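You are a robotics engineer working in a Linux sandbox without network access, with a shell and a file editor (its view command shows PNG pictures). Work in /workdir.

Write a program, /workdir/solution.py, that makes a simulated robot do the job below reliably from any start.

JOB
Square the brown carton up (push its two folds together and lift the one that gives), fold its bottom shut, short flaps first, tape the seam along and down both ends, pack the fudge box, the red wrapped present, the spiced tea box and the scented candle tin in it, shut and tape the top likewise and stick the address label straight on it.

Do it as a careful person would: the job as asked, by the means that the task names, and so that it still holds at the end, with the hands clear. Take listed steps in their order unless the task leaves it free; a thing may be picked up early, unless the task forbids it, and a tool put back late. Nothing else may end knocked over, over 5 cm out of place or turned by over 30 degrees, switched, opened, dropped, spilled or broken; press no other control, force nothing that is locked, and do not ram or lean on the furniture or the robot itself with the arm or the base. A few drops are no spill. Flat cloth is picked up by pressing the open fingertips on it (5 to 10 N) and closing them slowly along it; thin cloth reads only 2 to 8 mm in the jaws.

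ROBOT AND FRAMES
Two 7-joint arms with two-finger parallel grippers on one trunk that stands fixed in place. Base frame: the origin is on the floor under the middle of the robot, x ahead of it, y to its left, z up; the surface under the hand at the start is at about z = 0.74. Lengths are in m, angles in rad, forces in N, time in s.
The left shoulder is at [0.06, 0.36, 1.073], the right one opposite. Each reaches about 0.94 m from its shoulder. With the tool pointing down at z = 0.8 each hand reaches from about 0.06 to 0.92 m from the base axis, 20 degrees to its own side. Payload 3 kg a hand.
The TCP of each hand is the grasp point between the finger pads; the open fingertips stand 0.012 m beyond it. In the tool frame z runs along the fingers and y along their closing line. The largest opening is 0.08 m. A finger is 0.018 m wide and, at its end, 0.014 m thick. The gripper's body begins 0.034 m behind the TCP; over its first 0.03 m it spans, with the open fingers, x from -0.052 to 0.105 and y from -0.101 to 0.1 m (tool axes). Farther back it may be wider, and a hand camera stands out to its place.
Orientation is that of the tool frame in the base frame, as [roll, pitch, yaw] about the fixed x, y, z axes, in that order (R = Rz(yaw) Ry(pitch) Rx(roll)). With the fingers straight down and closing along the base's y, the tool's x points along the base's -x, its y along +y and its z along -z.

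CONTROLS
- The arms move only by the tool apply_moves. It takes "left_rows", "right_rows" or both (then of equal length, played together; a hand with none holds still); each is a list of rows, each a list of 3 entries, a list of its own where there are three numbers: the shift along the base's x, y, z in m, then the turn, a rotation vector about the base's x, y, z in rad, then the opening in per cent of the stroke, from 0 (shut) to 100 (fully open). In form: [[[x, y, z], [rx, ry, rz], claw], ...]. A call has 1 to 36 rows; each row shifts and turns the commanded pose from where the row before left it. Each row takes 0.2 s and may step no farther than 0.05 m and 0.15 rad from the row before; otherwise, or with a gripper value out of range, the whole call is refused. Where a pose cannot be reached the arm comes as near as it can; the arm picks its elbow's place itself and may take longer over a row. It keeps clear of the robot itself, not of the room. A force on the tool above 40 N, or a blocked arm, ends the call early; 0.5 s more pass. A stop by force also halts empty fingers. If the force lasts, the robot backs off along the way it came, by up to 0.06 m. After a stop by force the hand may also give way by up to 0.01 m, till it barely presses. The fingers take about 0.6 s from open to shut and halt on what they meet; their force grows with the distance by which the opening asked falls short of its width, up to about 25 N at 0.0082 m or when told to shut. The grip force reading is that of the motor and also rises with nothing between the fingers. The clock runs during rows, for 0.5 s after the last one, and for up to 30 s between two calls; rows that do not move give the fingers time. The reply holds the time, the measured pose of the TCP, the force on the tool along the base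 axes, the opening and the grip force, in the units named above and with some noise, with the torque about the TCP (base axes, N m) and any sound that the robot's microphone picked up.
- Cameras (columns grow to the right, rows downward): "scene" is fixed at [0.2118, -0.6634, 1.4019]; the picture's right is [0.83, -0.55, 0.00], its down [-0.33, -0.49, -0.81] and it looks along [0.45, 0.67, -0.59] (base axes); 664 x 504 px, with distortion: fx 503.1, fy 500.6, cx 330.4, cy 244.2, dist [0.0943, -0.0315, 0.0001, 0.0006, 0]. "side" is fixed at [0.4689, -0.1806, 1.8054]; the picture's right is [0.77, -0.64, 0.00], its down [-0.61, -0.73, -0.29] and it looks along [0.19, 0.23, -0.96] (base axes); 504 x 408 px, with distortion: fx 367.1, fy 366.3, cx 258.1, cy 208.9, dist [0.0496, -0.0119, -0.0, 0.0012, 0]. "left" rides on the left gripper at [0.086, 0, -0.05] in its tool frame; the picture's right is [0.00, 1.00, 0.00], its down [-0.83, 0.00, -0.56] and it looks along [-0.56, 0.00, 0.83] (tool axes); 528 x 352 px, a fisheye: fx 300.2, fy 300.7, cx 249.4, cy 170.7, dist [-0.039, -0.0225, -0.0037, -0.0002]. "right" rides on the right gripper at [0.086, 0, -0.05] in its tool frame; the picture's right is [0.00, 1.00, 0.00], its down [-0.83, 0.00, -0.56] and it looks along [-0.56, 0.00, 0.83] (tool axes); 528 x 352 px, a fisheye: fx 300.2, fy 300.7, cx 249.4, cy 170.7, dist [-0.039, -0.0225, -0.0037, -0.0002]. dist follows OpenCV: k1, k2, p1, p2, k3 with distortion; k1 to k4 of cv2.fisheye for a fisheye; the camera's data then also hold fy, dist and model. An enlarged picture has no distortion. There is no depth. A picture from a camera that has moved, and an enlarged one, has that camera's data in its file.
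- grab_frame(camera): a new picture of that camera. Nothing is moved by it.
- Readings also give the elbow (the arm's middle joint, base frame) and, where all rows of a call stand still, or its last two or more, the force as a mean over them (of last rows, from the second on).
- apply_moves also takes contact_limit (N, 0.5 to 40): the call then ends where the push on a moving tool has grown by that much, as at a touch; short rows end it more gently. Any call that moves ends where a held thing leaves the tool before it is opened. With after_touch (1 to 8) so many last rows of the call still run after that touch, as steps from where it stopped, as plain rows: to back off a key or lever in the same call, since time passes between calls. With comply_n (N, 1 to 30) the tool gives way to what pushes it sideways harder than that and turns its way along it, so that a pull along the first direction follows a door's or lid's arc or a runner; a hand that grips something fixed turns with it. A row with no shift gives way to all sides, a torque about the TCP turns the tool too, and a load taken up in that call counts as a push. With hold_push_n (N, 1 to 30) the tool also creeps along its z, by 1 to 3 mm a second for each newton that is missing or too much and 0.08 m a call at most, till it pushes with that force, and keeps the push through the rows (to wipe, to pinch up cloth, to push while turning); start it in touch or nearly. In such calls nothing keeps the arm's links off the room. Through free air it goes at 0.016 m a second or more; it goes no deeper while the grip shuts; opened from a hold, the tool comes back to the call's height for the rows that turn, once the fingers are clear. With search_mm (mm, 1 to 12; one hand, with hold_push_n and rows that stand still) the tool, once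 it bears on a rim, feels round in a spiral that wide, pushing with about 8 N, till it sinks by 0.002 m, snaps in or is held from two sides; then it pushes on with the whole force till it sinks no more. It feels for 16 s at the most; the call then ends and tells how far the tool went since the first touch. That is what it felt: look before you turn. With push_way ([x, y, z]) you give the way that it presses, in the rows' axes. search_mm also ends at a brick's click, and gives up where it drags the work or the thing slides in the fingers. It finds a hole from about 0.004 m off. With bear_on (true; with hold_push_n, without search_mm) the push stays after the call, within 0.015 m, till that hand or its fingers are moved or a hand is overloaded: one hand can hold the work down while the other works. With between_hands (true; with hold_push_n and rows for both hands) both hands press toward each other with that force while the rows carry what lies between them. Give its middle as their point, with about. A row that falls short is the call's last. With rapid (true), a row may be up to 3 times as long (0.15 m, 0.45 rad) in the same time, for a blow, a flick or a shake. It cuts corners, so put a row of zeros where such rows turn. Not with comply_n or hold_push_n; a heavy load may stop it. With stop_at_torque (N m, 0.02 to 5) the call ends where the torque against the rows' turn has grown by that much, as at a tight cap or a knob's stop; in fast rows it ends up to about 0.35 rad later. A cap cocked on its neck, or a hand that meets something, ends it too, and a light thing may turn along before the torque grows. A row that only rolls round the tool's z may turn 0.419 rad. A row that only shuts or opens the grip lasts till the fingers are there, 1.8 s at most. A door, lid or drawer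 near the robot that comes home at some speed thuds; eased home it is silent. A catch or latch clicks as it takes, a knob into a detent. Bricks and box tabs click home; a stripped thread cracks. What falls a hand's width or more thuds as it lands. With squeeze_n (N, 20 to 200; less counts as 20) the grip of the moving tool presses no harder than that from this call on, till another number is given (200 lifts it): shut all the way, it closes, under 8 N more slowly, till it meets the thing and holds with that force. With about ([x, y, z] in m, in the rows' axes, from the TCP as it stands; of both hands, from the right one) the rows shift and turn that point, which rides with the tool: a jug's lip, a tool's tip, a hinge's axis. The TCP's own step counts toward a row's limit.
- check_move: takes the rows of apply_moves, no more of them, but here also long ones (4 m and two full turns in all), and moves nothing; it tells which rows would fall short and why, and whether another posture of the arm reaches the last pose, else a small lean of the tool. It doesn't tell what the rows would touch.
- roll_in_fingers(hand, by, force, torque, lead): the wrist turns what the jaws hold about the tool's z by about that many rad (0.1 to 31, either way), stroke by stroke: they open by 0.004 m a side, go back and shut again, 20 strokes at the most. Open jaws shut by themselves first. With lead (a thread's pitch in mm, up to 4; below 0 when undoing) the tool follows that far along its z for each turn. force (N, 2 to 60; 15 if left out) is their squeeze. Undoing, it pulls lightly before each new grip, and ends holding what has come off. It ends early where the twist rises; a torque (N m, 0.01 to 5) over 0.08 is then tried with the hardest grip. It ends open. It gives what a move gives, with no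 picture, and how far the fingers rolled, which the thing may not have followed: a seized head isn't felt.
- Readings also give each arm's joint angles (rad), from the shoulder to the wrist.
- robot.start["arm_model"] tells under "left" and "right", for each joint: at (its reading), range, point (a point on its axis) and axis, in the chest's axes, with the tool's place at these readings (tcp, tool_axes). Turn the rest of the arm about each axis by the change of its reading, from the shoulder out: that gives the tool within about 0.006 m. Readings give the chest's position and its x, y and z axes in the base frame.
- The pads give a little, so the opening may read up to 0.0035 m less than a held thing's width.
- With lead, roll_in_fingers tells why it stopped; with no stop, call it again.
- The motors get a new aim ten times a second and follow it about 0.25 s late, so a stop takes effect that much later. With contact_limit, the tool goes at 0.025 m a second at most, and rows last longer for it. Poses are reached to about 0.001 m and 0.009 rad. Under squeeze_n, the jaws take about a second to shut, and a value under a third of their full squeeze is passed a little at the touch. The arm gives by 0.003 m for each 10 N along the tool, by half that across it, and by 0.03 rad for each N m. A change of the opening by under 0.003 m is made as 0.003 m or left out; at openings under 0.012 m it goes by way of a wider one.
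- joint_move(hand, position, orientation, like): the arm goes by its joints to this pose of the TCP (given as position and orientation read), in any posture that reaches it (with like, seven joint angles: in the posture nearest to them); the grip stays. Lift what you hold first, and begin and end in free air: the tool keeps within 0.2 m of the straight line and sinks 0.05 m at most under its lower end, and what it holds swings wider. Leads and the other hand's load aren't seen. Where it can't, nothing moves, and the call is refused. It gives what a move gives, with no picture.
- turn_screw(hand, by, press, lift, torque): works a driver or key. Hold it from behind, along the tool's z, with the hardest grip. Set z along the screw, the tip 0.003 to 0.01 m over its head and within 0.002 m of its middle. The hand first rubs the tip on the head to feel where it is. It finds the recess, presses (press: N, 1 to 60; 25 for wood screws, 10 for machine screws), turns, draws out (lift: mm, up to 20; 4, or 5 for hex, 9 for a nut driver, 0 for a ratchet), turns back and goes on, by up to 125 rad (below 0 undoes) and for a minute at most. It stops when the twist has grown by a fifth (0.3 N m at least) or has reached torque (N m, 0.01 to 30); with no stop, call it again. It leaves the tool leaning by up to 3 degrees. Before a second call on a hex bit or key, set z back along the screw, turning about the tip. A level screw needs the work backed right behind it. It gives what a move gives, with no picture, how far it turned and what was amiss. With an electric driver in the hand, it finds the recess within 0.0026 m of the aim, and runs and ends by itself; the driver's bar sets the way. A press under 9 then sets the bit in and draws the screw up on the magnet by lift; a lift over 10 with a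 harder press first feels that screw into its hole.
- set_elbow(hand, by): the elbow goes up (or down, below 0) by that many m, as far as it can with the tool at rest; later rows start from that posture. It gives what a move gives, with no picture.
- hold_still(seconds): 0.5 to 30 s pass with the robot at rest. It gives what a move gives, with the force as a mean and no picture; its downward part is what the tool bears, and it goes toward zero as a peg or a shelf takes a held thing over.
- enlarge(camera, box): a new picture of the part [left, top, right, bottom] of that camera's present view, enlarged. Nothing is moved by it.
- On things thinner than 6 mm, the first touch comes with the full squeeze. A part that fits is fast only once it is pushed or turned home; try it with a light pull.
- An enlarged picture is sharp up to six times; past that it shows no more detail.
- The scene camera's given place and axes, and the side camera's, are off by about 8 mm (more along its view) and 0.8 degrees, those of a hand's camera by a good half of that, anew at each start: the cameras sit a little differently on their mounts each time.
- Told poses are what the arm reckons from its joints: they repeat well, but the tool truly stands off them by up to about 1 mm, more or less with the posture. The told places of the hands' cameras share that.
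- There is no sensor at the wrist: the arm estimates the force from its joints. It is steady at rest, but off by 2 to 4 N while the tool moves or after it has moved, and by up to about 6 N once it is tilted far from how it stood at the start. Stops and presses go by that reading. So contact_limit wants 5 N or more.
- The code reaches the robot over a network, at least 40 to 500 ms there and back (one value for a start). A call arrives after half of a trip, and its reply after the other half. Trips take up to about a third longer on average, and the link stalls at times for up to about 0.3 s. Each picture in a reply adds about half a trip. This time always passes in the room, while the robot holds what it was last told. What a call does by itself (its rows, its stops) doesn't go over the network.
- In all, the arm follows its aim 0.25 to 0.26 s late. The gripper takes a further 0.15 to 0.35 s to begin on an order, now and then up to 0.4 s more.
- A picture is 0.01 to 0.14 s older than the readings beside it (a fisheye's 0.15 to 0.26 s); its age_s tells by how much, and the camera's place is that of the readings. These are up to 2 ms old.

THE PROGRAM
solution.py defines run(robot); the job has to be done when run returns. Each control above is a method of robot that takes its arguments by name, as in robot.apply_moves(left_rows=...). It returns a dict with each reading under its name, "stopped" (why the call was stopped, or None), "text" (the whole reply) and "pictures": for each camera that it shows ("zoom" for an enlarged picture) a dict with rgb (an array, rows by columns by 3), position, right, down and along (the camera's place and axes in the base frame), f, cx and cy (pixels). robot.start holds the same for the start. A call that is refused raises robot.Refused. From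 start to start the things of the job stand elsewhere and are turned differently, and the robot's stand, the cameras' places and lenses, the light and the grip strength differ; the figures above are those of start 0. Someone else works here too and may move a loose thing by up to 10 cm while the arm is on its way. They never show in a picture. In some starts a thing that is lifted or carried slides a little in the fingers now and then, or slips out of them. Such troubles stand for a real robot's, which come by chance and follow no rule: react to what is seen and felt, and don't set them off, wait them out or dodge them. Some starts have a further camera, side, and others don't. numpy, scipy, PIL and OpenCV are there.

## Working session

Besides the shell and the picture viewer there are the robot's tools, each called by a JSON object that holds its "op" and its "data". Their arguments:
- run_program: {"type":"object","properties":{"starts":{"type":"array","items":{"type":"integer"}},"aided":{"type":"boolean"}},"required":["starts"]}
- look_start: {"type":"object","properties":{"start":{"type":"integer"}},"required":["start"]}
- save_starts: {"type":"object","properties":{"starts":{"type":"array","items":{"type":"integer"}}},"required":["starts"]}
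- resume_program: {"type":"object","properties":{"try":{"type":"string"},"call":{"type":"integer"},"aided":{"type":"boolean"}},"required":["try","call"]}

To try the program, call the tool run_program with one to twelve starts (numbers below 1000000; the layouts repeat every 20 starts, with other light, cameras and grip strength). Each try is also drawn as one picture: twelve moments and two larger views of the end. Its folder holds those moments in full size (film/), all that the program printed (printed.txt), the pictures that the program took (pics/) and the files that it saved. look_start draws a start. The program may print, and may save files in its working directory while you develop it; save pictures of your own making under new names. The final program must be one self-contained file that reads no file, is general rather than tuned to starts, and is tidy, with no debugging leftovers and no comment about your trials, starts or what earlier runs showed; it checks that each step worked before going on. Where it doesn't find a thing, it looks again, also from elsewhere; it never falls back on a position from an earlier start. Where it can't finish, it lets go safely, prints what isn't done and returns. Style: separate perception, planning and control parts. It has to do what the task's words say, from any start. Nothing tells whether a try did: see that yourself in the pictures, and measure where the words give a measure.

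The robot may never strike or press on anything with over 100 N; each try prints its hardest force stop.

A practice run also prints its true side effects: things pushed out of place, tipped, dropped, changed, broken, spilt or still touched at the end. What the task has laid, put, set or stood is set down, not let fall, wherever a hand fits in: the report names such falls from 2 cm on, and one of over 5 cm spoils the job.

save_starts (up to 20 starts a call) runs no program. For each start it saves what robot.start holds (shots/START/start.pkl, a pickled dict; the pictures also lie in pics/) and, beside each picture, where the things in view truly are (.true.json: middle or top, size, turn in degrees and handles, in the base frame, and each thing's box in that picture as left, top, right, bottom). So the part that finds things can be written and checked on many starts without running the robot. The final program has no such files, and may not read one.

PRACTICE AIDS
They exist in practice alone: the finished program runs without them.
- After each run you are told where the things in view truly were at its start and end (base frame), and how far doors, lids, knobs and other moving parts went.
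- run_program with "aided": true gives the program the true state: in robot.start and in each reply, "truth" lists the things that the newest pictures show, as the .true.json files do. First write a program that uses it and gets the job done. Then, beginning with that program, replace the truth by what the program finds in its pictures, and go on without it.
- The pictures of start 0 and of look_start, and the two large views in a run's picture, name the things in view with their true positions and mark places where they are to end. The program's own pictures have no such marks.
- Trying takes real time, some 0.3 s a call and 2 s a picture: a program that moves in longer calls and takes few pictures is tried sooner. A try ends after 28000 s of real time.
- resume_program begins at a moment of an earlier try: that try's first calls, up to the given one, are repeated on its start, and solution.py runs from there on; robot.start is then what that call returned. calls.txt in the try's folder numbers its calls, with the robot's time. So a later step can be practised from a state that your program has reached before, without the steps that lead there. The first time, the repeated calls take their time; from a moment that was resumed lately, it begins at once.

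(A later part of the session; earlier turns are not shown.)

```bash
cd /workdir && cat src/22_eyes.py src/30_plan.py
```

```text
ITEM_COLOURS = {FUDGE.name: is_cream, PRESENT.name: is_red, TEA.name: is_green, CANDLE.name: is_blue}
# How a thing is searched for: its model, the height of its frame, how unsure that is and its range of yaw.
Target = namedtuple('Target', 'model level depth swing')


def target_of(thing):
    if thing == FLAT:
        return Target(Model(lambda: sheet_shape(*FLAT_SIZE), is_card), TABLE + 2 * BOARD, 0.002, 90)
    if thing == GUN:
        return Target(Model(gun_shape, is_red), GUN_HEIGHT, 0.001, 180)
    if thing == UPTURNED_GUN:
        return Target(Model(upturned_gun_shape, is_red), GUN_HEIGHT - 0.002, 0.002, 180)
    if thing == LABEL:
        return Target(Model(label_shape, is_white), LABEL_HEIGHT, 0.002, 75)
    shape = tin_shape(thing.width) if thing.round else box_shape(thing.length, thing.width, thing.height)
    return Target(Model(lambda: shape, ITEM_COLOURS[thing.name]), MAT_TOP - 0.002 + thing.height, 0.002,
                  0 if thing.round else 90)


class Eyes:
    """Takes pictures with the hand cameras and turns them into places."""

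    def __init__(self, arms):
        self.arms = arms
        self.mounts, self.whites = dict.fromkeys(HANDS, np.zeros(6)), dict.fromkeys(HANDS, np.zeros(3))

    def view(self, hand, picture=None):
        return View(hand, picture or self.arms.picture(hand), self.mounts[hand], self.whites[hand])

    def calibrate(self, views):
        """Learns each camera's mount and white from these views and returns them corrected."""
        self.mounts = find_mounts(views)
        for hand in HANDS:
            self.whites[hand] = table_white([self.view(hand, view.picture) for view in views if view.hand == hand])
        return [self.view(view.hand, view.picture) for view in views]

    @staticmethod
    def find(views, lies, near=None, reach=0.14, swing=180, level=None, least=0.69):
        """The place of a thing that lies in one of these ways, or None; without `near` the whole table is searched."""
        middle, yaw, reach = (near.p, near.yaw * (swing < 90), reach) if near else (TABLE_MIDDLE, 0, TABLE_REACH)
        sightings = {}
        for lie in lies:
            target = target_of(lie)
            sighting = locate(views, target.model, (*middle[:2], level or target.level, yaw),
                              (0.01, 0.01, target.depth, min(5, target.swing)), reach, min(swing, target.swing))
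            if convincing(sighting, least):
                sightings[lie] = sighting
        if not sightings:
            return None
        lie = max(sightings, key=lambda lie: merit(sightings[lie]))
        x, y, z, yaw = sightings[lie].pose
        if isinstance(lie, Item):
            return Place((x, y, np.clip(z, TABLE + lie.height, MAT_TOP + lie.height)), yaw, lie)
        return Place((x, y, TABLE if lie == FLAT else level or target_of(lie).level), yaw, lie)

    @staticmethod
    def carton(views, near):
        """The standing carton or None; `near` is how it is expected to be."""
        height = near.p[2] - TABLE
        flapped = Model(lambda *joints: carton_shape(height, *joints), is_card)
        taped = Model(lambda *joints: taped_shape(height, *joints), is_card)
        guess = (*near.p, near.yaw, near.shear, *(near.flaps[name] for name in FLAPS))
        spread = (0.01, 0.01, 0.002, 5, 5, *[3 if near.is_shut() else 10] * 4)
        for reach, swing in ((0.03, 15), (0.13, 90)):
            best = locate(views, flapped, guess, spread, reach, swing)
            best = rescan(views, flapped, best, spread, (7, 8, 5, 6), range(-90, 91, 4))
            if near.is_shut():
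                box = locate(views, taped, (*guess[:5], 0), (*spread[:5], 0.004), reach, swing)
                best = max(best, box._replace(pose=np.array([*box.pose[:5], *[SHUT] * 4])), key=merit)
            if convincing(best):
                return Carton((*best.pose[:2], near.p[2]), *best.pose[3:5], zip(FLAPS, best.pose[5:]))
        return None

    @staticmethod
    def bare_parts(views, carton):
        """Where the tape, which is more orange than the card beside it, is missing."""
        def taped_share(line, views):
            taped = np.zeros(len(line), bool)
            for view in views:
                pixels = view.project(np.array(line) + np.outer([0, -0.048, 0.048], carton.v)[:, None])
                orange = view.sample(view.colour, pixels)[..., :2].sum(-1)
                taped |= view.shows(pixels).all(0) & (orange[0] - orange[1:].mean(0) > 0.14)
            return taped.mean()

        parts = {'seam': taped_share([carton.at(along, 0, BOARD / 2) for along in np.linspace(-0.1, 0.1, 15)], views)}
        for name, end in (('near end', -1), ('far end', 1)):
            line = [carton.at(end * (HALF_LONG + BOARD / 2), 0, -down) for down in np.linspace(0.01, 0.034, 5)]
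            parts[name] = taped_share(line, [view for view in views if end * carton.local(view.p)[0] > HALF_LONG + 0.05])
        return [name for name, share in parts.items() if share < 0.75]

    @staticmethod
    def is_inside(views, item, carton):
        """Whether a patch of the item's colour shows within the carton's walls."""
        step = 0.004
        along, across = np.meshgrid(np.arange(-0.104, 0.105, step), np.arange(-0.068, 0.069, step))
        points = carton.p * [1, 1, 0] + np.outer(along, carton.u) + np.outer(across, carton.v) + (TABLE + 0.04) * Z
        shape = placed(carton_shape(carton.p[2] - TABLE, carton.shear, *(carton.flaps[name] for name in FLAPS)),
                       np.array([*carton.p, carton.yaw]))
        for view in views:
            pixels = view.project(points)
            coloured = ITEM_COLOURS[item.name](*view.sample(view.colour, pixels).T)
            if np.sum(coloured & view.shows(pixels) & ~hidden(view, shape, points)) * step ** 2 > 0.0006:
                return True
        return False

# ======================================================================== planning

FLAT_PLACE = Place((0.57, -0.105, TABLE), 0)          # clear of the mat and the tape gun
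BOTTOM_PLACE = Place((0.615, -0.087, TABLE), -10.5)   # where both arms reach all of the upturned carton
TOP_PLACE = Place((0.586, -0.09, TABLE), -10)         # and all of the upright one
SQUARING_TURN = 4                                     # of the carton, as its bottom flaps pull it square
TRAVEL_HEIGHT = 1.08


def look_pose(target, distance, bearing, tilt=26):
    """A hand whose camera sees `target` above the fingers, looking along `bearing`."""
    sight = sin(tilt) * heading(bearing) - cos(tilt) * Z
    R = rot(Z, bearing) @ rot(Y, 26 - tilt) @ DOWN
    return Pose(np.asarray(target) - distance * sight - R @ CAMERA_AT, R, 100)


def carton_looks(middle, distance=0.41):
    """Ways for both hands to look at the carton, the best first."""
    return [{hand: look_pose(middle, distance + farther, -bearing * SIDE[hand], tilt) for hand in HANDS}
            for farther, bearing, tilt in ((0, 65, 31), (0.04, 40, 38))]


def thing_looks(thing, place):
    """Ways to look at a thing on the table, the best first."""
    if thing == FLAT:
        return carton_looks(place.p, 0.48)
    hand, distance, tilt = {GUN: ('right', 0.34, 20), LABEL: ('left', 0.24, 26)}.get(thing, ('left', 0.33, 26))
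    tilt += np.interp(place.p[0], [0.78, 0.96], [0, 22])
    return [{hand: look_pose(place.p, distance + farther, -bearing * SIDE[hand], tilt)}
            for farther, bearing in ((0, 0), (0.04, 45), (0.06, -30))]


def table_looks():
    """Views of the whole table from differently turned hands."""
    targets = {hand: TABLE_MIDDLE + [-0.02, -0.07 + 0.29 * SIDE[hand], 0.04] for hand in HANDS}
    sides = [{hand: look_pose(targets[hand], distance, bearing - 10 * SIDE[hand], tilt) for hand in HANDS}
             for bearing, tilt, distance in ((0, 48, 0.40), (50, 26, 0.36), (10, 8, 0.36), (-20, 22, 0.42), (-55, 30, 0.35))]
    return sides + carton_looks(TABLE_MIDDLE - [0.05, 0.1, 0], 0.48)[:1]


def tape_looks(carton):
    """Each hand looks at one end wall."""
    return {'left': look_pose(carton.at(-0.11, 0, -0.03), 0.27, -50, 55),
            'right': look_pose(carton.at(0.11, 0, -0.03), 0.27, 115, 50)}


def held_looks(carton):
    """Ways for the right hand to look at the carton while the left one holds it shut."""
    return [look_pose(carton.at(0.02, 0, -0.04), 0.38, bearing, tilt) for bearing, tilt in ((112, 42), (85, 48))]


def park_pose(hand):
    return Pose(np.array([0.5, -0.04 + 0.36 * SIDE[hand], TRAVEL_HEIGHT]), rot(Z, -45 * SIDE[hand]) @ DOWN)


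def drag_poses(flat, lift=0.0):
    """Both hands' fingertips pressed on the flat carton, whose folds run along u."""
    return {hand: Pose(flat.at(0, 0.01 + 0.11 * SIDE[hand], 0.0192 + lift),
                       tool_axes(-Z, SIDE[hand] * flat.v), 70) for hand in HANDS}


# opening angle, rise of the left fold, squeeze, lean of the left and of the right hand
SQUARING = ((0, 0, .012, -10, 2), (1, 1, .012, -10, 2), (2, 2, .012, -10, 2), (4, 4, .012, -10, 2),
            (8, 8, .012, -10, 2), (15, 12, .008, -5, 2), (25, 15, .003, 0, 5), (40, 16, 0, 10, 10),
            (60, 24, 0, 20, 20), (75, 30, 0, 35, 30), (90, 34, 0, 45, 35))
OVERBEND = 0.0425   # each hand's way past square, from where the folds spring back to square
FOLD_HOLD = 0.012    # the folds are held this far from their middle, towards the bottom flaps


def fold_poses(flat, opened, rise, squeeze, left_lean, right_lean):
    """The fingers' sides against the two folds while the carton rocks on the crease between them."""
    crease = flat.at(-FOLD_HOLD, -0.035)
    fall = opened - rise
    contact = {'left': crease + (0.22 * cos(rise) + 0.001 - squeeze) * flat.v + (0.0055 + 0.22 * sin(rise)) * Z,
               'right': crease - (0.15 * cos(fall) - squeeze) * flat.v + (0.005 + 0.15 * sin(fall)) * Z}
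    poses = {}
    for hand, lean, depth in (('left', left_lean, 0.006), ('right', right_lean, 0.0045)):
        R = rot(flat.u, -SIDE[hand] * lean) @ tool_axes(-Z, SIDE[hand] * flat.v)
        poses[hand] = Pose(contact[hand] - R @ [-0.009, 0, TIP - depth], R, 48)
    return poses


def upending(flat):
    """Hand poses that lift the opened carton and stand it on its top flaps, and its middle then."""
    held = fold_poses(flat, *SQUARING[-1])
    axis = flat.at(-FOLD_HOLD, -0.006, 0.129)
    standing = TABLE + FLAP + WALL / 2 + FOLD_HOLD - axis[2]
    path = []
    for turn, rise in ((0, 0.045), (30, 0.055), (60, 0.05), (90, 0.035), (90, standing)):
        Q = rot(flat.v, turn)
        path.append({hand: Pose(axis + Q @ (pose.p - axis) + rise * Z - 0.008 * SIDE[hand] * flat.v, Q @ pose.R)
                     for hand, pose in held.items()})
    return path, axis


def flap_pinch(carton):
    return Pose(carton.hinge('left')[0] + 0.062 * Z, tool_axes(-Z, -carton.u), 45)


def flap_touch(carton, flap, angle, outside, lean, along=0.0, gap=0.0, grip=70, splay=0.0, overlap=0.018):
    """Fingers that lean outwards and touch a flap near its edge, from outside or from inside.

    `splay` leans the hand to its left as well, away from the other arm."""
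    hinge, inward = carton.hinge(flap)
    side = 1 if outside else -1
    reach = sin(angle) * inward + cos(angle) * Z
    face = sin(angle) * Z - cos(angle) * inward
    shaft = cos(lean) * Z - sin(lean) * inward
    out = -cos(lean) * inward - sin(lean) * Z
    if side * (angle + lean) < 0:
        tip = hinge + FLAP * reach + side * (0.0108 + gap) * out - overlap * shaft
    else:
        tip = hinge + (FLAP - overlap) * reach + side * (0.0108 + gap) * face
    return Pose(tip + 0.004 * shaft + along * carton.u, rot(out, splay) @ tool_axes(-shaft, out), grip)


def angles_between(start, end, step=12):
    return np.linspace(start, end, int(abs(end - start) / step) + 2)


def flap_sweep(carton, flap, start, end, outside, lean, **options):
    return [flap_touch(carton, flap, a, outside, lean, **options) for a in angles_between(start, end)]


def short_flap_push(carton, flap, angle, gap=0.0):
    lean, splay = np.interp(angle, [-10, 50], [4, 22]), np.interp(angle, [-50, -10], [10, 0])
    overlap = np.interp(angle, [-50, -10, 10, 60], [0.018, 0.009, 0.009, 0.018])
    return flap_touch(carton, flap, angle, True, lean, gap=gap, splay=splay, overlap=overlap)


def crease_press(carton, flap, angle):
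    """Fingertips that press a short flap past shut, so that it springs back less."""
    hinge, inward = carton.hinge(flap)
    depth = 0.024
    corner = hinge + (depth + 0.002) / np.tan(np.radians(angle - 90)) * inward - depth * Z
    R = tool_axes(-cos(16) * Z + sin(16) * inward, -inward)
    return Pose(corner - R @ [0.009, 0, TIP], R, 70)


def short_flap_hold(carton):
    """The gripper's body lies across both short flaps, leaving room for the right flap."""
    return Pose(carton.at(0, 0.036, -0.040), tool_axes(-Z, carton.v), 0)


HOLD_AT = -0.082    # where along the seam the left hand holds the long flaps down


def left_flap_push(carton, angle, gap=0.0):
    """Shut fingers behind the left flap, turned so that they can open across the seam afterwards."""
    hinge, inward = carton.hinge('left')
    lean = np.interp(angle, [-60, 20], [22, 0])
    reach = sin(angle) * inward + cos(angle) * Z
    face = sin(angle) * Z - cos(angle) * inward
    shaft = cos(lean) * Z - sin(lean) * inward
    out = -cos(lean) * inward - sin(lean) * Z
    if angle < -lean:
        tip = hinge + FLAP * reach + (0.016 + gap) * out - 0.016 * shaft
    else:
        tip = hinge + (FLAP - 0.018) * reach + 0.0058 * face + 0.010 * out
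    return Pose(tip + 0.008 * shaft + HOLD_AT * carton.u, tool_axes(-shaft, -carton.u), 0)


def seam_hold(carton, across, lift, grip):
    """Fingertips that part across the seam, with the hand leaning out over the near end."""
    R = rot(carton.v, -28) @ tool_axes(-Z, -carton.u)
    return Pose(carton.at(HOLD_AT - 0.009, across, BOARD / 2 + lift) - R @ [0.009, 0, TIP], R, grip)


def top_hold(carton, along, across, lean, lift):
    """Fingertips on the shut flaps, with the hand leaning out of the tape gun's way."""
    shaft = cos(lean) * Z + sin(lean) * carton.v
    return Pose(carton.at(along, across, 0.002 + lift) + TIP * shaft, tool_axes(-shaft, carton.v), 60)


# The gun is too nose-heavy for the pads alone, so the hand leans till the handle's end lies under it.
GUN_HOLD = rot(Y, -17.5) @ DOWN


def gun_grasp(gun):
    return Pose(gun.at(*GUN_GRIP), rot(Z, gun.yaw) @ GUN_HOLD, 55)


def gun_drag(gun, home):
    """Fingertips that press on the gun's hub and slide it home; they turn it late, when it has room."""
    upturned = gun.lie == UPTURNED_GUN
    start, goal = (place.at(GUN_HUB[0], 0 if upturned else GUN_HUB[1], 0.03) for place in (gun, home))
    inward = unit((home.at(-0.04, -0.09) - start) * [1, 1, 0])
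    start = start - np.clip(start[0] - 0.915, 0, 0.045) * X
    turn = np.clip(wrap(home.yaw - gun.yaw), -110, 110)
    path = []
    for t in np.linspace(0, 1, 9):
        point = start + t * (goal - start) * [1, 1, 0]
        lean = np.interp(point[0], [0.76, 0.92], [0, 38])
        R = rot(Z, turn * t * t) @ tool_axes(-cos(lean) * Z - sin(lean) * inward, inward)
        path.append(Pose(point - R @ [0.009 * min(1, lean / 10), 0, TIP], R, 32 if upturned else 70))
    return path


def gun_flip(gun, home):
    """Held by the handle's end, the gun swings in the jaws: it is raised till it hangs, turned and laid down again."""
    end, length = np.array([-0.128, 0.0175, 0]), 0.284
    R = rot(Z, gun.yaw) @ DOWN
    raising = [Pose(gun.at(*end) + length * ((1 - cos(a)) * gun.u + sin(a) * Z) - 0.007 * Z, rot(gun.v, -0.6 * a) @ R)
               for a in range(0, 76, 15)]
    above = raising[-1].p * [1, 1, 0] + (TABLE + length + 0.05) * Z
    turning = [Pose(above, rot(Z, a) @ R) for a in (0, 90, 180 - gun.yaw)]
    goal = Place(home.at(*end * [1, -1, 1]) * [1, 1, 0] + TABLE * Z, 0)
    laying = [Pose(goal.at(along, 0, up), rot(goal.v, -lean) @ tool_axes(-Z, goal.u)) for along, up, lean in
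              ((0.22, 0.31, 30), (0.2, 0.27, 30), (0.125, 0.235, 30), (0.055, 0.17, 25), (0.016, 0.095, 15), (0, 0.032, 5))]
    return raising, turning + laying[:1], laying[1:]


def gun_pose(carton, along, up, pitch, wind=0.0, across=0.0):
    """The hand that holds the gun's roller at a point of the seam's plane, nose down by `pitch`.

    The jaws give like a spring about their axis; `wind` turns the hand on, to press with that spring."""
    axes = rot(Z, carton.yaw) @ rot(Y, pitch) @ rot(X, 90)
    return Pose(carton.at(along, across, up) + axes @ (GUN_GRIP - GUN_ROLLER), rot(carton.v, wind) @ axes @ GUN_HOLD)


def gun_upright(carton):
    """The gun is turned nose down low over the free table beside the carton."""
    return gun_pose(carton, 0.16, TABLE + 0.07 - carton.p[2], 86, across=-0.26)


def gun_aside(carton):
    """After the cut the gun goes round the carton's corner, so that it can be carried back low over the table."""
    return gun_pose(carton, -0.205, TABLE + 0.07 - carton.p[2], 80, across=-0.14)


def gun_path(carton, marks, step):
    path = []
    for a, b in zip(np.array(marks[:-1]), np.array(marks[1:])):
        n = int(np.ceil(max(np.hypot(*(b - a)[:2]) / step, abs(b[2] - a[2]) / 4, abs(b[3] - a[3]) / 1.5, 1)))
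        path += [gun_pose(carton, *(a + (b - a) * k / n)) for k in range(1, n + 1)]
    return path


# the roller's way as (along the seam, above the rim, pitch of the gun, wind)
TAPE_READY = (0.142, -0.040, 86, 0)
TAPE_START = [TAPE_READY, (0.122, -0.040, 86, 0), (0.122, -0.040, 86, 8)]
TAPE_UP = [TAPE_START[-1], (0.122, -0.015, 84, 8), (0.121, -0.002, 72, 3), (0.119, 0.007, 64, 1),
           (0.113, 0.011, 62, 0), (0.075, 0.011, 62, 0)]
TAPE_ALONG = [TAPE_UP[-1], (-0.095, 0.011, 62, 0)]


def tape_finish(squeeze):
    """The ways round the near edge, down the wall, through the cut and clear. Weak jaws give more and go deeper."""
    wall, low = np.interp(squeeze, [20, 40], [-0.115, -0.1205]), np.interp(squeeze, [20, 40], [-0.046, -0.060])
    over = [TAPE_ALONG[-1], (-0.136, 0.011, 62, 0), (-0.136, 0.004, 45, 0), (-0.132, -0.002, 16, 0), (-0.122, -0.003, 11, 0)]
    down = [over[-1], (wall, -0.008, 11, 0), (wall, low, 11, 0)]
    cut = [down[-1], (-0.122, -0.060, 35, 0), (-0.1235, -0.060, 51, 0)]
    leave = [cut[-1], (-0.145, -0.060, 58, 0), (-0.235, -0.050, 80, 0)]
    return over, down, cut, leave


def clamp_poses(carton, height, pitch=12, roll=0, gap=-0.004):
    """Level hands whose fingertips face each other on the long walls, rolled about their common axis."""
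    poses = {}
    for hand in HANDS:
        out = SIDE[hand] * carton.v
        R = rot(np.cross(out, Z), pitch) @ rot(carton.v, -roll) @ tool_axes(-out, Z)
        touch = np.array([*carton.p[:2], height]) + (HALF_SHORT + BOARD / 2 + gap) * out
        poses[hand] = Pose(touch + (0.004 + 0.005 * sin(pitch)) * out - 0.008 * R[:, 2], R, 80)
    return poses


# Where an item goes: the hand's place along and across the seam, its lean along the seam (to
# pass the short wall), its lean from the camera's side and how far off its middle the item is held.
Slot = namedtuple('Slot', 'along across lean tilt off_middle')
SLOTS = {FUDGE.name: Slot(0.057, -0.004, 20, 9, 0), PRESENT.name: Slot(-0.057, -0.004, -20, 9, 0),
         TEA.name: Slot(0, -0.006, 0, 8, 0.018), CANDLE.name: Slot(0, 0.042, 0, 20, 0)}
GRASP_DEPTH = 0.001    # of the TCP below an item's top


def item_grasp(place):
    """`place` is the middle of the item's top; the camera looks along u."""
    item = place.lie
    slot = SLOTS[item.name]
    R = rot(place.v, slot.tilt) @ tool_axes(-Z, -place.u)
    return Pose(place.at(-slot.off_middle, 0, -GRASP_DEPTH), R, 100 * (item.width + 0.026) / STROKE)


def item_release(item, carton):
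    slot = SLOTS[item.name]
    R = rot(carton.v, -slot.lean) @ rot(carton.u, slot.tilt) @ tool_axes(-Z, carton.v)
    hang = (item.height - GRASP_DEPTH) * cos(slot.lean) + item.width / 2 * abs(sin(slot.lean))
    height = max(TABLE + 0.009 + hang, 0.793 if slot.lean else 0)
    return Pose(np.array([*carton.at(slot.along, slot.across)[:2], height]), R)


LABEL_BITE = 0.010    # how far in from its end the label is pinched


def label_hand(place, along, up, pitch, grip=None):
    """Fingertips at a point over the label's middle line, closing across the label's face."""
    fingers = cos(pitch) * place.u - sin(pitch) * Z
    return Pose(place.at(along, 0, up) - TIP * fingers, tool_axes(fingers, place.v), grip)


def label_press(place, along, lift, lean, grip):
    shaft = cos(lean) * Z + sin(lean) * place.u
    return Pose(place.at(along, 0, lift + 0.009 * abs(sin(lean))) + TIP * shaft,
                tool_axes(-shaft, place.u if lean > 0 else -place.u), grip)


def label_place(carton):
    return Place(carton.at(0, 0.035, BOARD / 2), carton.yaw)
```

```bash
cd /workdir && cat src/40_control.py src/60_run.py src/90_dev.py
```

```text
# ========================================================================= control

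MOST_ROWS = 36      # in one call
MOST_MISSES = 8     # poses of one path that the arm may fall short of


class Trouble(Exception):
    """An attempt did not work."""


class Failure(Exception):
    """A step did not work in any of its attempts."""


def swing_and_twist(hand, R):
    """Splits a hand's orientation into its lean and its turn, within the wrist's range."""
    axis = np.cross(-Z, R[:, 2])
    lean = np.arctan2(np.linalg.norm(axis), -R[2, 2])
    swing = axis * lean / max(np.linalg.norm(axis), 1e-9)
    x = Rotation.from_rotvec(-swing).apply(R[:, 0])
    return swing, wrap(np.degrees(np.arctan2(-x[1], -x[0])), about=-70 * SIDE[hand])


def in_steps(starts, paths, step, turn):
    """The hands' paths as whole poses that are reached together and lie at most `step` and `turn` apart."""
    ways = {hand: [starts[hand]] for hand in paths}
    for i in range(max(map(len, paths.values()))):
        legs = {}
        for hand, path in paths.items():
            at = ways[hand][-1]
            goal = Pose(*(old if new is None else new for old, new in zip(at, path[min(i, len(path) - 1)])))
            legs[hand] = at, goal.p - at.p, rotvec(goal.R @ at.R.T), goal.grip
        n = max(1, *(int(np.ceil(max(np.linalg.norm(shift) / step, np.linalg.norm(spin) / turn) - 1e-6))
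                     for _, shift, spin, _ in legs.values()))
        for hand, (at, shift, spin, grip) in legs.items():
            ways[hand] += [Pose(at.p + t * shift, Rotation.from_rotvec(t * spin).as_matrix() @ at.R, grip)
                           for t in np.arange(1, n + 1) / n]
    return {hand: way[1:] for hand, way in ways.items()}


def as_rows(poses):
    return [[np.round(b.p - a.p, 7).tolist(), np.round(rotvec(b.R @ a.R.T), 7).tolist(), float(b.grip)]
            for a, b in zip(poses, poses[1:])]


def raised(hand, pose, height):
    """The hand's place lifted to `height`, and drawn in towards the shoulder where the arm would be stretched."""
    if pose.p[2] >= height:
        return pose.p
    point = pose.p * [1, 1, 0] + height * Z
    wrist = point - HAND_LENGTH * pose.R[:, 2] - SHOULDER[hand]
    out, room = wrist * [1, 1, 0], np.sqrt(ARM_REACH ** 2 - wrist[2] ** 2)
    return point - max(0, 1 - room / np.linalg.norm(out)) * out


class Arms:
    """Plays paths of absolute hand poses and keeps the newest readings."""

    def __init__(self, robot):
        self.robot = robot
        self.reading = dict(robot.start)
        self.aim = {hand: self.measured(hand)._replace(grip=min(100, 100 * self.opening(hand) / STROKE))
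                    for hand in HANDS}
        self.heard = ''

    def measured(self, hand):
        R = Rotation.from_euler('xyz', self.reading[hand + '_orientation']).as_matrix()
        return Pose(np.array(self.reading[hand + '_position'], float), R)

    def opening(self, hand):
        return self.reading[hand + '_opening']

    def squeeze(self, hand):
        return self.reading[hand + '_grip_force']

    def force(self, hand):
        return np.array(self.reading[hand + '_force'], float)

    def clamping(self, axis):
        return (self.force('left') - self.force('right')) @ axis / 2

    def holds(self, hand, width):
        return abs(self.opening(hand) - width) < 0.006 and self.aim[hand].grip == 0

    def adopt_measured(self, *hands):
        for hand in hands:
            self.aim[hand] = self.measured(hand)._replace(grip=self.aim[hand].grip)

    def play(self, paths, options):
        """One call. Gives how many poses were played, why it was stopped and by how much a pose was missed."""
        reply = self.robot.apply_moves(**{hand + '_rows': as_rows([self.aim[hand]] + path[:MOST_ROWS])
                                          for hand, path in paths.items()}, **options)
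        self.reading.update(reply)
        self.heard += ''.join(line for line in reply['text'].splitlines() if 'heard' in line)
        short = re.search(r'out of reach\D*(\d+)', reply['text'])
        done, missed = max(1, int(short.group(1))) if short else MOST_ROWS, None
        self.aim.update({hand: path[:done][-1] for hand, path in paths.items()})
        if reply['stopped'] or short:
            missed = max(np.linalg.norm(self.measured(hand).p - self.aim[hand].p) for hand in paths)
            self.adopt_measured(*paths)
        return done, reply['stopped'], missed

    def move(self, left=None, right=None, step=0.04, turn=0.13, wait=0, may_stop=False, may_miss=False, **options):
        """Takes a pose or a list of poses for each hand; parts of a pose that are None stay as they are.

        Raises Trouble if the path is stopped (unless `may_stop`) or out of reach (unless `may_miss`)."""
        paths = {hand: ([path] if isinstance(path, Pose) else list(path)) + [Pose()] * wait
                 for hand, path in zip(HANDS, (left, right)) if path is not None}
        self.heard, misses = '', 0
        while any(paths.values()):
            paths = in_steps(self.aim, paths, step, turn)
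            done, stopped, missed = self.play(paths, options)
            if stopped and may_stop:
                return
            if stopped:
                raise Trouble(stopped)
            misses += missed is not None
            if may_miss and misses > MOST_MISSES:
                return
            if not may_miss and (misses > MOST_MISSES or (missed or 0) > 0.012):
                raise Trouble('a pose was out of reach')
            paths = {hand: path[done:] for hand, path in paths.items()}

    def move_both(self, path, **options):
        """Plays a list of {hand: pose}."""
        return self.move(**{hand: [poses[hand] for poses in path] for hand in HANDS}, **options)

    def shift(self, by, hands=HANDS, **options):
        return self.move(**{hand: shifted(self.aim[hand], by) for hand in hands}, **options)

    def part(self, axis, by, **options):
        """Moves each hand outwards along `axis`, which points to the left."""
        return self.move(**{hand: shifted(self.aim[hand], by * SIDE[hand] * axis) for hand in HANDS}, **options)

    def grip(self, hand, opening, **options):
        self.move(**{hand: Pose(grip=opening)}, wait=2, **options)

    def bear_down(self, hand, force, rows=8):
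        """Presses down with `force`, which lasts till that hand is moved."""
        self.move(**{hand: Pose()}, wait=rows, hold_push_n=force, bear_on=True, push_way=[0, 0, -1])
        self.adopt_measured(hand)

    def travel(self, left=None, right=None, height=TRAVEL_HEIGHT, wait=0, **options):
        """Through free air: up to `height`, across with the wrist turning its feasible way, and down."""
        goals = {hand: goal for hand, goal in zip(HANDS, (left, right)) if goal is not None}
        paths = {}
        for hand, goal in goals.items():
            start = self.aim[hand]
            a, b = (raised(hand, pose, height) for pose in (start, goal))
            (swing_a, twist_a), (swing_b, twist_b) = (swing_and_twist(hand, pose.R) for pose in (start, goal))
            paths[hand] = [Pose(a)]
            for t in (0.25, 0.5, 0.75, 1):
                lean = Rotation.from_rotvec(swing_a + t * (swing_b - swing_a)).as_matrix()
                paths[hand].append(Pose(a + t * (b - a), lean @ rot(Z, twist_a + t * (twist_b - twist_a)) @ DOWN,
                                        goal.grip))
            paths[hand] += [Pose(goal.p + min(above, b[2] - goal.p[2]) * Z) for above in (0.036, 0.018) if goal.p[2] < 0.88]
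            paths[hand].append(goal)
        self.move(**paths, step=0.048, turn=0.145, wait=wait, **options)
        self.true_up(*goals)

    def true_up(self, *hands):
        """In free air: takes out what presses and stops have left between the aim and the real pose."""
        goals = {}
        for hand in hands:
            aim, real = self.aim[hand], self.measured(hand)
            if np.linalg.norm(aim.p - real.p) > 0.0018 or np.linalg.norm(rotvec(aim.R @ real.R.T)) > 0.016:
                goals[hand] = aim
                self.adopt_measured(hand)
        if goals:
            self.move(**goals)

    def unwind(self, *hands):
        """In free air: undoes the twist that builds up between an arm's first and third joint."""
        for hand in hands:
            joints = list(self.reading[hand + '_joint angles'])
            if abs(joints[2]) > 0.7:
                joints[:3] = wrap(joints[0] + joints[2], 2 * np.pi), 0.0, 0.0
                try:
                    self.reading.update(self.robot.joint_move(hand=hand, position=self.reading[hand + '_position'],
                                                              orientation=self.reading[hand + '_orientation'], like=joints))
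                except self.robot.Refused:
                    pass

    def lift_elbow(self, hand):
        self.reading.update(self.robot.set_elbow(hand=hand, by=0.15))

    def picture(self, hand):
        return self.robot.grab_frame(camera=hand)['pictures'][hand]



def run(robot):
    job = Job(robot)
    steps = job.steps()
    try:
        while steps:
            steps[0][1]()
            steps.pop(0)
        print('The carton is packed, taped and labelled.')
    except (Trouble, Failure, robot.Refused) as problem:
        print('Stopped: %s.' % problem)
        print('Not done: %s.' % ', '.join(name for name, _ in steps))
    finally:
        job.let_go()
import sys, time, traceback, pickle
_DATA = open('data.pkl', 'wb')
np.set_printoptions(precision=4, suppress=True, linewidth=200)
_LOG = open('log.txt', 'w'); TRUTH = {}; FRESH = {}
def log(*a): print(*a, file=_LOG, flush=True)
def true_flat():
    t = TRUTH['brown carton']; return Place([*(np.array(t['centre']) + 0.075 * heading(t['yaw']))[:2], TABLE], t['yaw'] + 90)
def true_wall():
    w = [(180 - t['now'] if 'back' in n else t['now']) for n, t in FRESH.items() if n.endswith('wall') and 'now' in t]
    return w[0] if w else 90
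def true_carton(near):
    t = TRUTH['brown carton']; c = np.array(t['centre']); sg = 1 if c[2] > 0.83 else -1; w = true_wall(); yaw = t['yaw']
    m = c + HALF_SHORT * heading(yaw + sg * w)
    if 'brown carton back wall' in FRESH: m = (c + FRESH['brown carton back wall']['centre']) / 2
    if 'brown carton left wall' in FRESH and 'brown carton right wall' in FRESH:
        d = np.array(FRESH['brown carton right wall']['centre']) - FRESH['brown carton left wall']['centre']; yaw = np.degrees(np.arctan2(d[1], d[0]))
    return Carton([*m[:2], RIM_ON_FLAPS if sg > 0 else RIM_ON_BOTTOM], wrap(yaw, 180, near.yaw), sg * (w - 90))
def state():
    o = []; c = FRESH.get('brown carton')
    if c: o.append('C%s y%s t%s' % (c['centre'], c['yaw'], c['tilt']))
    o += sorted('%s=%.0f' % (''.join(w[0] for w in n.split()[2:-1]) + ('W' if n.endswith('wall') else ''), t['now']) for n, t in FRESH.items() if n.startswith('brown carton ') and 'now' in t)
    o += ['%s%s y%s t%s' % (n.split()[-1][:3] if 'gun' in n or 'label' in n else n[:5], t['centre'], t['yaw'], t['tilt']) for n, t in FRESH.items() if n in WATCH]
    return ' '.join(o)
WATCH = set(); JOB = []
class Spy:
    def __init__(s, r, n0=0): s.r = r; s.start = r.start; s.Refused = r.Refused; s.n = n0; s.last = {}; s.el = dict(left=0, right=0); s.note(r.start)
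    def note(s, reply):
        if reply.get('truth') is not None:
            FRESH.clear(); FRESH.update({t['name']: t for t in reply['truth']}); TRUTH.update(FRESH)
    def __getattr__(s, name):
        def call(**kw):
            if s.n > CALL0 + 750: raise SystemError('too many calls')
            reply = getattr(s.r, name)(**kw); s.n += 1; s.note(reply)
            f = sys._getframe(1); who = []
            while f:
                if isinstance(f.f_locals.get('self'), Job): who.append('%s:%d' % (f.f_code.co_name, f.f_lineno))
                f = f.f_back
            extra = [l for l in reply['text'].split('\n') if not l.startswith(('time', 'left_', 'right_', 'chest', 'left joints', 'right joints', 'stops so far'))]
            if name == 'apply_moves':
                hs = ' '.join('%s%s o%.1f' % (h[0].upper(), np.round(reply[h + '_force']).astype(int).tolist(), reply[h + '_opening'] * 1000) for h in HANDS) + ' q%.2f g%.0f' % (reply['right_torque'][1], reply['right_grip_force'])
                log(s.n, 't%.0f' % reply['time'], who[0] if who else '', hs, '|', state(), *(['!!', reply['stopped']] if reply['stopped'] else []), *[e[:200] for e in extra])
            elif name == 'joint_move': log(s.n, 't%.0f' % reply['time'], 'joint_move', kw['hand'], s.last[kw['hand'] + '_joint angles'], reply[kw['hand'] + '_joint angles'], *[e[:150] for e in extra])
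            elif name == 'set_elbow': log(s.n, 't%.0f' % reply['time'], name, s.last['right_joint angles'], reply['right_joint angles'], *[e[:150] for e in extra])
            elif name != 'grab_frame': log(s.n, name, who[:2], state())
            s.last.update({k: v for k, v in reply.items() if k not in ('pictures', 'truth', 'arm_model')})
            pickle.dump(dict(s.last, mounts=JOB[0].eyes.mounts if JOB else None, whites=dict(JOB[0].eyes.whites) if JOB else None, n=s.n, call=name, kw={k: v for k, v in kw.items() if 'rows' not in k}, who=who, fresh=dict(FRESH), known=dict(TRUTH) if name == 'grab_frame' else None), _DATA); _DATA.flush()
            s.el = {h: reply.get(h + '_elbow', s.el[h]) for h in HANDS}
            return reply
        return call
def dev_run(robot):
    job = Job(Spy(robot, CALL0)); steps = job.steps(); JOB.append(job)
    try: main(job, steps)
    except Exception as e: log("EXC", repr(e)[:200], [(f.name, f.lineno) for f in traceback.extract_tb(e.__traceback__)][2:]); print(repr(e)[:150])
def play(job, steps, a=0, b=99):
    for i, (name, f) in list(enumerate(steps))[a:b]:
        log('=====', i, name); WATCH.clear()
        WATCH.update([name[9:]] if name.startswith('pack') else ['address label'] if 'label' in name else ['red tape gun']); f()
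CALL0 = 0
def main(job, steps): play(job, steps)
run = dev_run
_print = print
def print(*a, **k):
    if 'file' not in k: _print('PRINT', *a, file=_LOG, flush=True); a = [str(x)[:110] for x in a]
    _print(*a, **k)
_locate, _find, _carton = locate, Eyes.find, Eyes.carton
_LAST = []
def locate(*a, **k):
    s = _locate(*a, **k); _LAST.append('e%.2f c%.2f' % s[1:]); return s
def _f(views, lies, *a, **k):
    thing = lies[0]; _LAST.clear(); p = _find(views, lies, *a, **k); thing = p.lie if p else thing; name = getattr(thing, 'name', thing); err = ''
    key = {FLAT: 'brown carton', GUN: 'red tape gun', UPTURNED_GUN: 'red tape gun'}.get(name, name); t = TRUTH.get(key)
    if p and t:
        T = true_flat() if thing == FLAT else Place(np.array(t['centre']) + getattr(thing, 'height', 0) / 2 * Z, t['yaw'] + 90 * (thing == LABEL))
        err = 'err %s %.1f%s' % (np.round((p.p - T.p) * 1000, 1), wrap(p.yaw - T.yaw, 180) * (thing != CANDLE), '' if key in FRESH else ' stale')
    log('SEE', name, getattr(thing, 'height', ''), len(views), _LAST, p and '%s %.1f' % (p.p, p.yaw), err); return p
def _c(views, near, **k):
    _LAST.clear(); c = _carton(views, near, **k); err = ''
    if c and 'brown carton' in FRESH: T = true_carton(c); err = 'err %s %.1f %.1f' % (np.round((c.p - T.p) * 1000, 1), c.yaw - T.yaw, c.shear - T.shear)
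    log('SEE carton', len(views), _LAST, c and '%s y%.1f s%.1f %s' % (c.p, c.yaw, c.shear, [round(c.flaps[f]) for f in FLAPS]), err); return c
Eyes.find, Eyes.carton = staticmethod(_f), staticmethod(_c)
```

```bash
cd /workdir && sed -n 1,270p src/50_job.py
```

```text
# ============================================================================= job

GENTLE, LOOSE, FIRM = 20, 25, 200    # squeeze of the jaws in N
TRIES = 3


def is_off(place, goal, distance, turn):
    return np.linalg.norm((place.p - goal.p)[:2]) > distance or abs(wrap(place.yaw - goal.yaw)) > turn


class Job:
    def __init__(self, robot):
        self.arms = Arms(robot)
        self.eyes = Eyes(self.arms)
        self.places = {}        # where each thing was last seen
        self.carton = None
        self.carton_goal = BOTTOM_PLACE
        self.gun_home = None

    def repeat(self, action, check, hands=HANDS, tries=TRIES):
        """Does `action` till `check`, which names a fault or gives None, finds nothing amiss."""
        for _ in range(tries):
            try:
                action()
            except Trouble as trouble:
                print('Trouble: %s' % trouble)
                self.withdraw(*hands)
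            try:
                fault = check()
            except Trouble as trouble:
                fault = str(trouble)
            if not fault:
                return
            print('Fault: %s' % fault)
        raise Failure(fault)

    def withdraw(self, *hands):
        """Raises the hands clear of the work."""
        for hand in hands:
            self.arms.adopt_measured(hand)
            self.arms.move(**{hand: Pose(raised(hand, self.arms.aim[hand], 1.03))}, step=0.02, may_stop=True, may_miss=True)

    # --------------------------------------------------------------------- looking

    def look(self, **poses):
        self.arms.travel(**poses, wait=1, may_miss=True)
        return [self.eyes.view(hand) for hand in poses]

    def survey(self):
        views = self.eyes.calibrate([view for poses in table_looks() for view in self.look(**poses)])
        for thing in (FLAT, GUN, LABEL, *ITEMS):
            self.places[thing] = self.eyes.find(views[-2:] + views[6:8] + views[2:4], [thing])
        self.gun_home = self.places[GUN] or self.find(GUN)

    def find(self, thing, hands=HANDS):
        """Looks where the thing was last seen, from several sides if need be, and then all over the table."""
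        near, place = self.places.get(thing), None
        for poses in thing_looks(thing, near) if near else ():
            place = place or self.eyes.find(self.look(**poses), [near.lie], near)
        self.places[thing] = place or self.search(thing, hands)
        return self.places[thing]

    def search(self, thing, hands):
        """Finds a thing that may be anywhere and lie on any of its sides."""
        for looks in (table_looks()[1::2], table_looks()[::2]):
            views = [view for poses in looks for view in self.look(**{hand: poses[hand] for hand in hands})]
            near = self.eyes.find(views, lies_of(thing), least=0.5)
            if near:
                views = [view for poses in thing_looks(thing, near) for view in self.look(**poses)]
                place = self.eyes.find(views, lies_of(thing), near, reach=0.04, least=0.62)
                if place:
                    return place
        raise Trouble('the %s was not found' % getattr(thing, 'name', thing))

    def hover_over(self, thing, hand, hover, height):
        """Brings the hand to the thing and gives its place as seen from there, in case it was moved."""
        for _ in range(TRIES):
            place = self.find(thing, [hand])
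            self.arms.travel(**{hand: hover(place)}, height=height, wait=1)
            place = self.eyes.find([self.eyes.view(hand)], [place.lie], place, reach=0.008, swing=6, least=0.55)
            if place:
                self.places[thing] = None
                return place
        raise Trouble('the %s does not stay in place' % getattr(thing, 'name', thing))

    def find_carton(self):
        for poses in carton_looks(self.carton.p):
            views = self.look(**poses)
            self.arms.unwind(*HANDS)
            carton = self.eyes.carton(views, self.carton)
            if carton:
                self.carton = carton
                return views
        raise Trouble('the standing carton was not found')

    def find_held_carton(self):
        views = []
        for pose in held_looks(self.carton):
            views += self.look(right=pose)
            carton = self.eyes.carton(views, self.carton)
            if carton and carton.is_shut():
                self.carton = carton
                return
        raise Trouble('the long flaps are not down')

    # ------------------------------------------------------------------ setting up

    def drag_flat(self):
        arms, flat = self.arms, self.find(FLAT)
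        arms.travel(**drag_poses(flat, 0.02), height=0.9)
        arms.move(**drag_poses(flat, 0.006), step=0.008)
        arms.move(**drag_poses(flat), step=0.002, wait=1)
        way = [Place(flat.p + t * (FLAT_PLACE.p - flat.p), flat.yaw + t * (FLAT_PLACE.yaw - flat.yaw))
               for t in np.linspace(0.2, 1, 5)]
        arms.move_both([drag_poses(place) for place in way], step=0.012, turn=0.06)
        self.places[FLAT] = Place(FLAT_PLACE.p, FLAT_PLACE.yaw, FLAT)

    def flat_fault(self):
        if is_off(self.find(FLAT), FLAT_PLACE, 0.018, 4):
            return 'the flat carton is not where it can be opened'

    def open_carton(self):
        """Pushes the folds together, lifts the one that gives, stands the carton up and bends it square."""
        self.repeat(self.drag_flat, self.flat_fault)
        arms, flat = self.arms, self.places[FLAT]
        path, middle = upending(flat)
        self.carton = Carton((*middle[:2], RIM_ON_FLAPS), flat.yaw + 62, 8)
        ready = fold_poses(flat, 0, 0, -0.006, *SQUARING[0][3:])
        arms.travel(**{hand: shifted(pose, 0.02 * Z) for hand, pose in ready.items()}, height=0.9)
        arms.move(**{hand: shifted(pose, 0.004 * Z) for hand, pose in ready.items()}, step=0.008)
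        arms.move(**ready, step=0.001)
        try:
            arms.move(**fold_poses(flat, *SQUARING[0]), step=0.006, turn=0.06)
            if arms.clamping(flat.v) < 10:
                raise Trouble('the fingers missed the folds')
            for stages in (SQUARING[1:3], SQUARING[3:5], SQUARING[5:]):
                arms.move_both([fold_poses(flat, *stage) for stage in stages], step=0.006, turn=0.06)
            if arms.clamping(flat.v) > 15:
                raise Trouble('the fold did not give')
            arms.move_both(path, step=0.01, turn=0.06)
            arms.part(flat.v, -OVERBEND, step=0.005)
            arms.robot.hold_still(seconds=14)
            arms.part(flat.v, OVERBEND, step=0.008)
        finally:
            arms.part(flat.v, 0.018, step=0.008, may_stop=True)
        arms.shift(0.24 * Z)

    def opening_fault(self):
        self.find_carton()

    def carry_carton(self):
        """Takes the carton by a flap to where it is taped."""
        arms, carton = self.arms, self.carton
        goal = Carton((*BOTTOM_PLACE.p[:2], carton.p[2]), BOTTOM_PLACE.yaw - SQUARING_TURN)
        take, put = flap_pinch(carton), flap_pinch(goal)._replace(grip=None)
        arms.travel(left=shifted(take, 0.04 * Z), right=park_pose('right'))
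        arms.move(left=take, step=0.015)
        try:
            arms.grip('left', 0, squeeze_n=GENTLE)
            arms.move(left=[shifted(take._replace(grip=None), 0.02 * Z), shifted(put, 0.02 * Z), put], step=0.015, turn=0.08)
        finally:
            arms.grip('left', 45)
        self.carton = goal

    def carrying_fault(self):
        self.find_carton()
        if is_off(self.carton, Place(BOTTOM_PLACE.p, BOTTOM_PLACE.yaw - SQUARING_TURN), 0.012, 4):
            return 'the carton is not where it can be taped'

    def set_up(self):
        self.repeat(self.open_carton, self.opening_fault)
        self.repeat(self.carry_carton, self.carrying_fault)

    # ----------------------------------------------------------------------- flaps

    def spread_flaps(self, flaps):
        """`flaps` gives each hand one of two opposite flaps, so that their pushes cancel."""
        arms, carton = self.arms, self.carton.squared(0.5)
        push = dict(outside=False, lean=18, splay=6 if 'far' in flaps.values() else 0)
        inside = {hand: flap_touch(carton, flap, 0, gap=0.008, **push) for hand, flap in flaps.items()}
        arms.travel(**{hand: shifted(pose, 0.04 * Z) for hand, pose in inside.items()})
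        arms.move(**{hand: [inside[hand]] + flap_sweep(carton, flap, 0, -130, **push)
                     + flap_sweep(carton, flap, -118, -50, gap=0.003, **push) for hand, flap in flaps.items()})
        self.carton.flaps.update(dict.fromkeys(flaps.values(), SPREAD))

    def flap_fault(self, flaps, angle):
        self.find_carton()
        for flap in flaps:
            if abs(self.carton.flaps[flap] - angle) > 22:
                return 'the %s flap stands at %.0f degrees instead of %.0f' % (flap, self.carton.flaps[flap], angle)

    def spread(self, **flaps):
        self.repeat(lambda: self.spread_flaps(flaps), lambda: self.flap_fault(flaps.values(), SPREAD))

    def fold_short_flaps(self):
        arms, carton = self.arms, self.carton.squared()
        flaps = {'left': 'near', 'right': 'far'}
        start = min(carton.flaps['near'], carton.flaps['far'])
        start -= 12 * (start < -20)
        behind = {hand: short_flap_push(carton, flap, start, gap=0.012) for hand, flap in flaps.items()}
        arms.travel(**{hand: shifted(pose, 0.05 * Z) for hand, pose in behind.items()})
        arms.move(**{hand: [behind[hand]] + [short_flap_push(carton, flap, a) for a in angles_between(start, 70)]
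                     + [crease_press(carton, flap, 125)] for hand, flap in flaps.items()}, step=0.015, wait=1)
        arms.move(**{hand: short_flap_push(carton, flap, 40) for hand, flap in flaps.items()}, step=0.02)
        self.carton.flaps.update(near=CREASED, far=CREASED)

    def fold_long_flaps(self):
        """Ends with the left hand holding both flaps down."""
        arms, carton = self.arms, self.carton.squared()
        left_start, right_start = (min(carton.flaps[flap] - 25, 40) for flap in ('left', 'right'))
        push = dict(outside=True, lean=35, along=0.075, grip=0)
        behind = flap_touch(carton, 'right', right_start, gap=0.015, **push)
        if carton.flaps['right'] < 20:
            hold = short_flap_hold(carton)
            arms.travel(left=shifted(hold, 0.09 * Z), right=shifted(behind, 0.08 * Z))
            arms.move(left=hold, right=behind, step=0.012)
            arms.move(right=flap_sweep(carton, 'right', right_start, 50, **push))
            arms.move(left=shifted(hold, 0.10 * Z + 0.015 * carton.v), step=0.02)
        else:
            arms.travel(left=park_pose('left'), right=behind)
        behind = left_flap_push(carton, left_start, gap=0.015)
        arms.travel(left=shifted(behind, 0.10 * Z), height=0.9)
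        arms.move(left=behind, right=flap_sweep(carton, 'right', 60, 82, **push), step=0.02)
        arms.move(right=flap_touch(carton, 'right', SHUT, **push), step=0.003)
        arms.bear_down('right', 18)
        arms.move(left=[left_flap_push(carton, a) for a in angles_between(left_start, 88)] + [seam_hold(carton, 0.026, 0, 0)])
        arms.grip('left', 40)
        arms.move(left=[seam_hold(carton, 0.016, 0, 60), seam_hold(carton, 0.006, 0, 90)], step=0.005, wait=1)
        arms.move(left=seam_hold(carton, 0.006, -0.003, 90), step=0.005)
        arms.shift(0.06 * Z - 0.03 * carton.v, ['right'])
        arms.bear_down('left', 16)
        self.carton = Carton(carton.p, carton.yaw, 0, dict.fromkeys(FLAPS, SHUT))

    # ------------------------------------------------------------------------ tape

    def drag_gun(self, gun):
        arms, path = self.arms, gun_drag(gun, self.gun_home)
        arms.travel(right=shifted(path[0], 0.03 * Z), height=self.carton.p[2] + 0.1)
        arms.move(right=path[0], step=0.008)
        arms.bear_down('right', 14)
        sunk = arms.aim['right'].p - path[0].p
        arms.move(right=[shifted(pose, sunk) for pose in path[1:]], step=0.012, turn=0.08, hold_push_n=14, push_way=[0, 0, -1])
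        self.withdraw('right')

    def flip_gun(self, gun):
        arms = self.arms
        raising, turning, laying = gun_flip(gun, self.gun_home)
        arms.travel(right=shifted(raising[0], 0.04 * Z)._replace(grip=60), height=0.9)
        arms.move(right=raising[0], step=0.01)
        arms.grip('right', 0, squeeze_n=LOOSE)
        try:
            arms.move(right=raising[1:], step=0.015)
            arms.move(right=turning, step=0.02)
            arms.move(right=laying, step=0.01)
        finally:
            arms.grip('right', 60)

    def holds_gun(self):
        return self.arms.holds('right', HANDLE_WIDTH)

    def lay_gun_down(self):
        arms, grasp = self.arms, gun_grasp(self.gun_home)._replace(grip=None)
        beside = self.carton.local(arms.aim['right'].p)[1] < -0.13
        arms.travel(right=shifted(grasp, 0.025 * Z), height=0.88 if beside else self.carton.p[2] + 0.22)
        arms.move(right=shifted(grasp, 0.001 * Z), step=0.005)
        arms.grip('right', 60)
        self.places[GUN] = self.gun_home

    def bring_gun_home(self):
```

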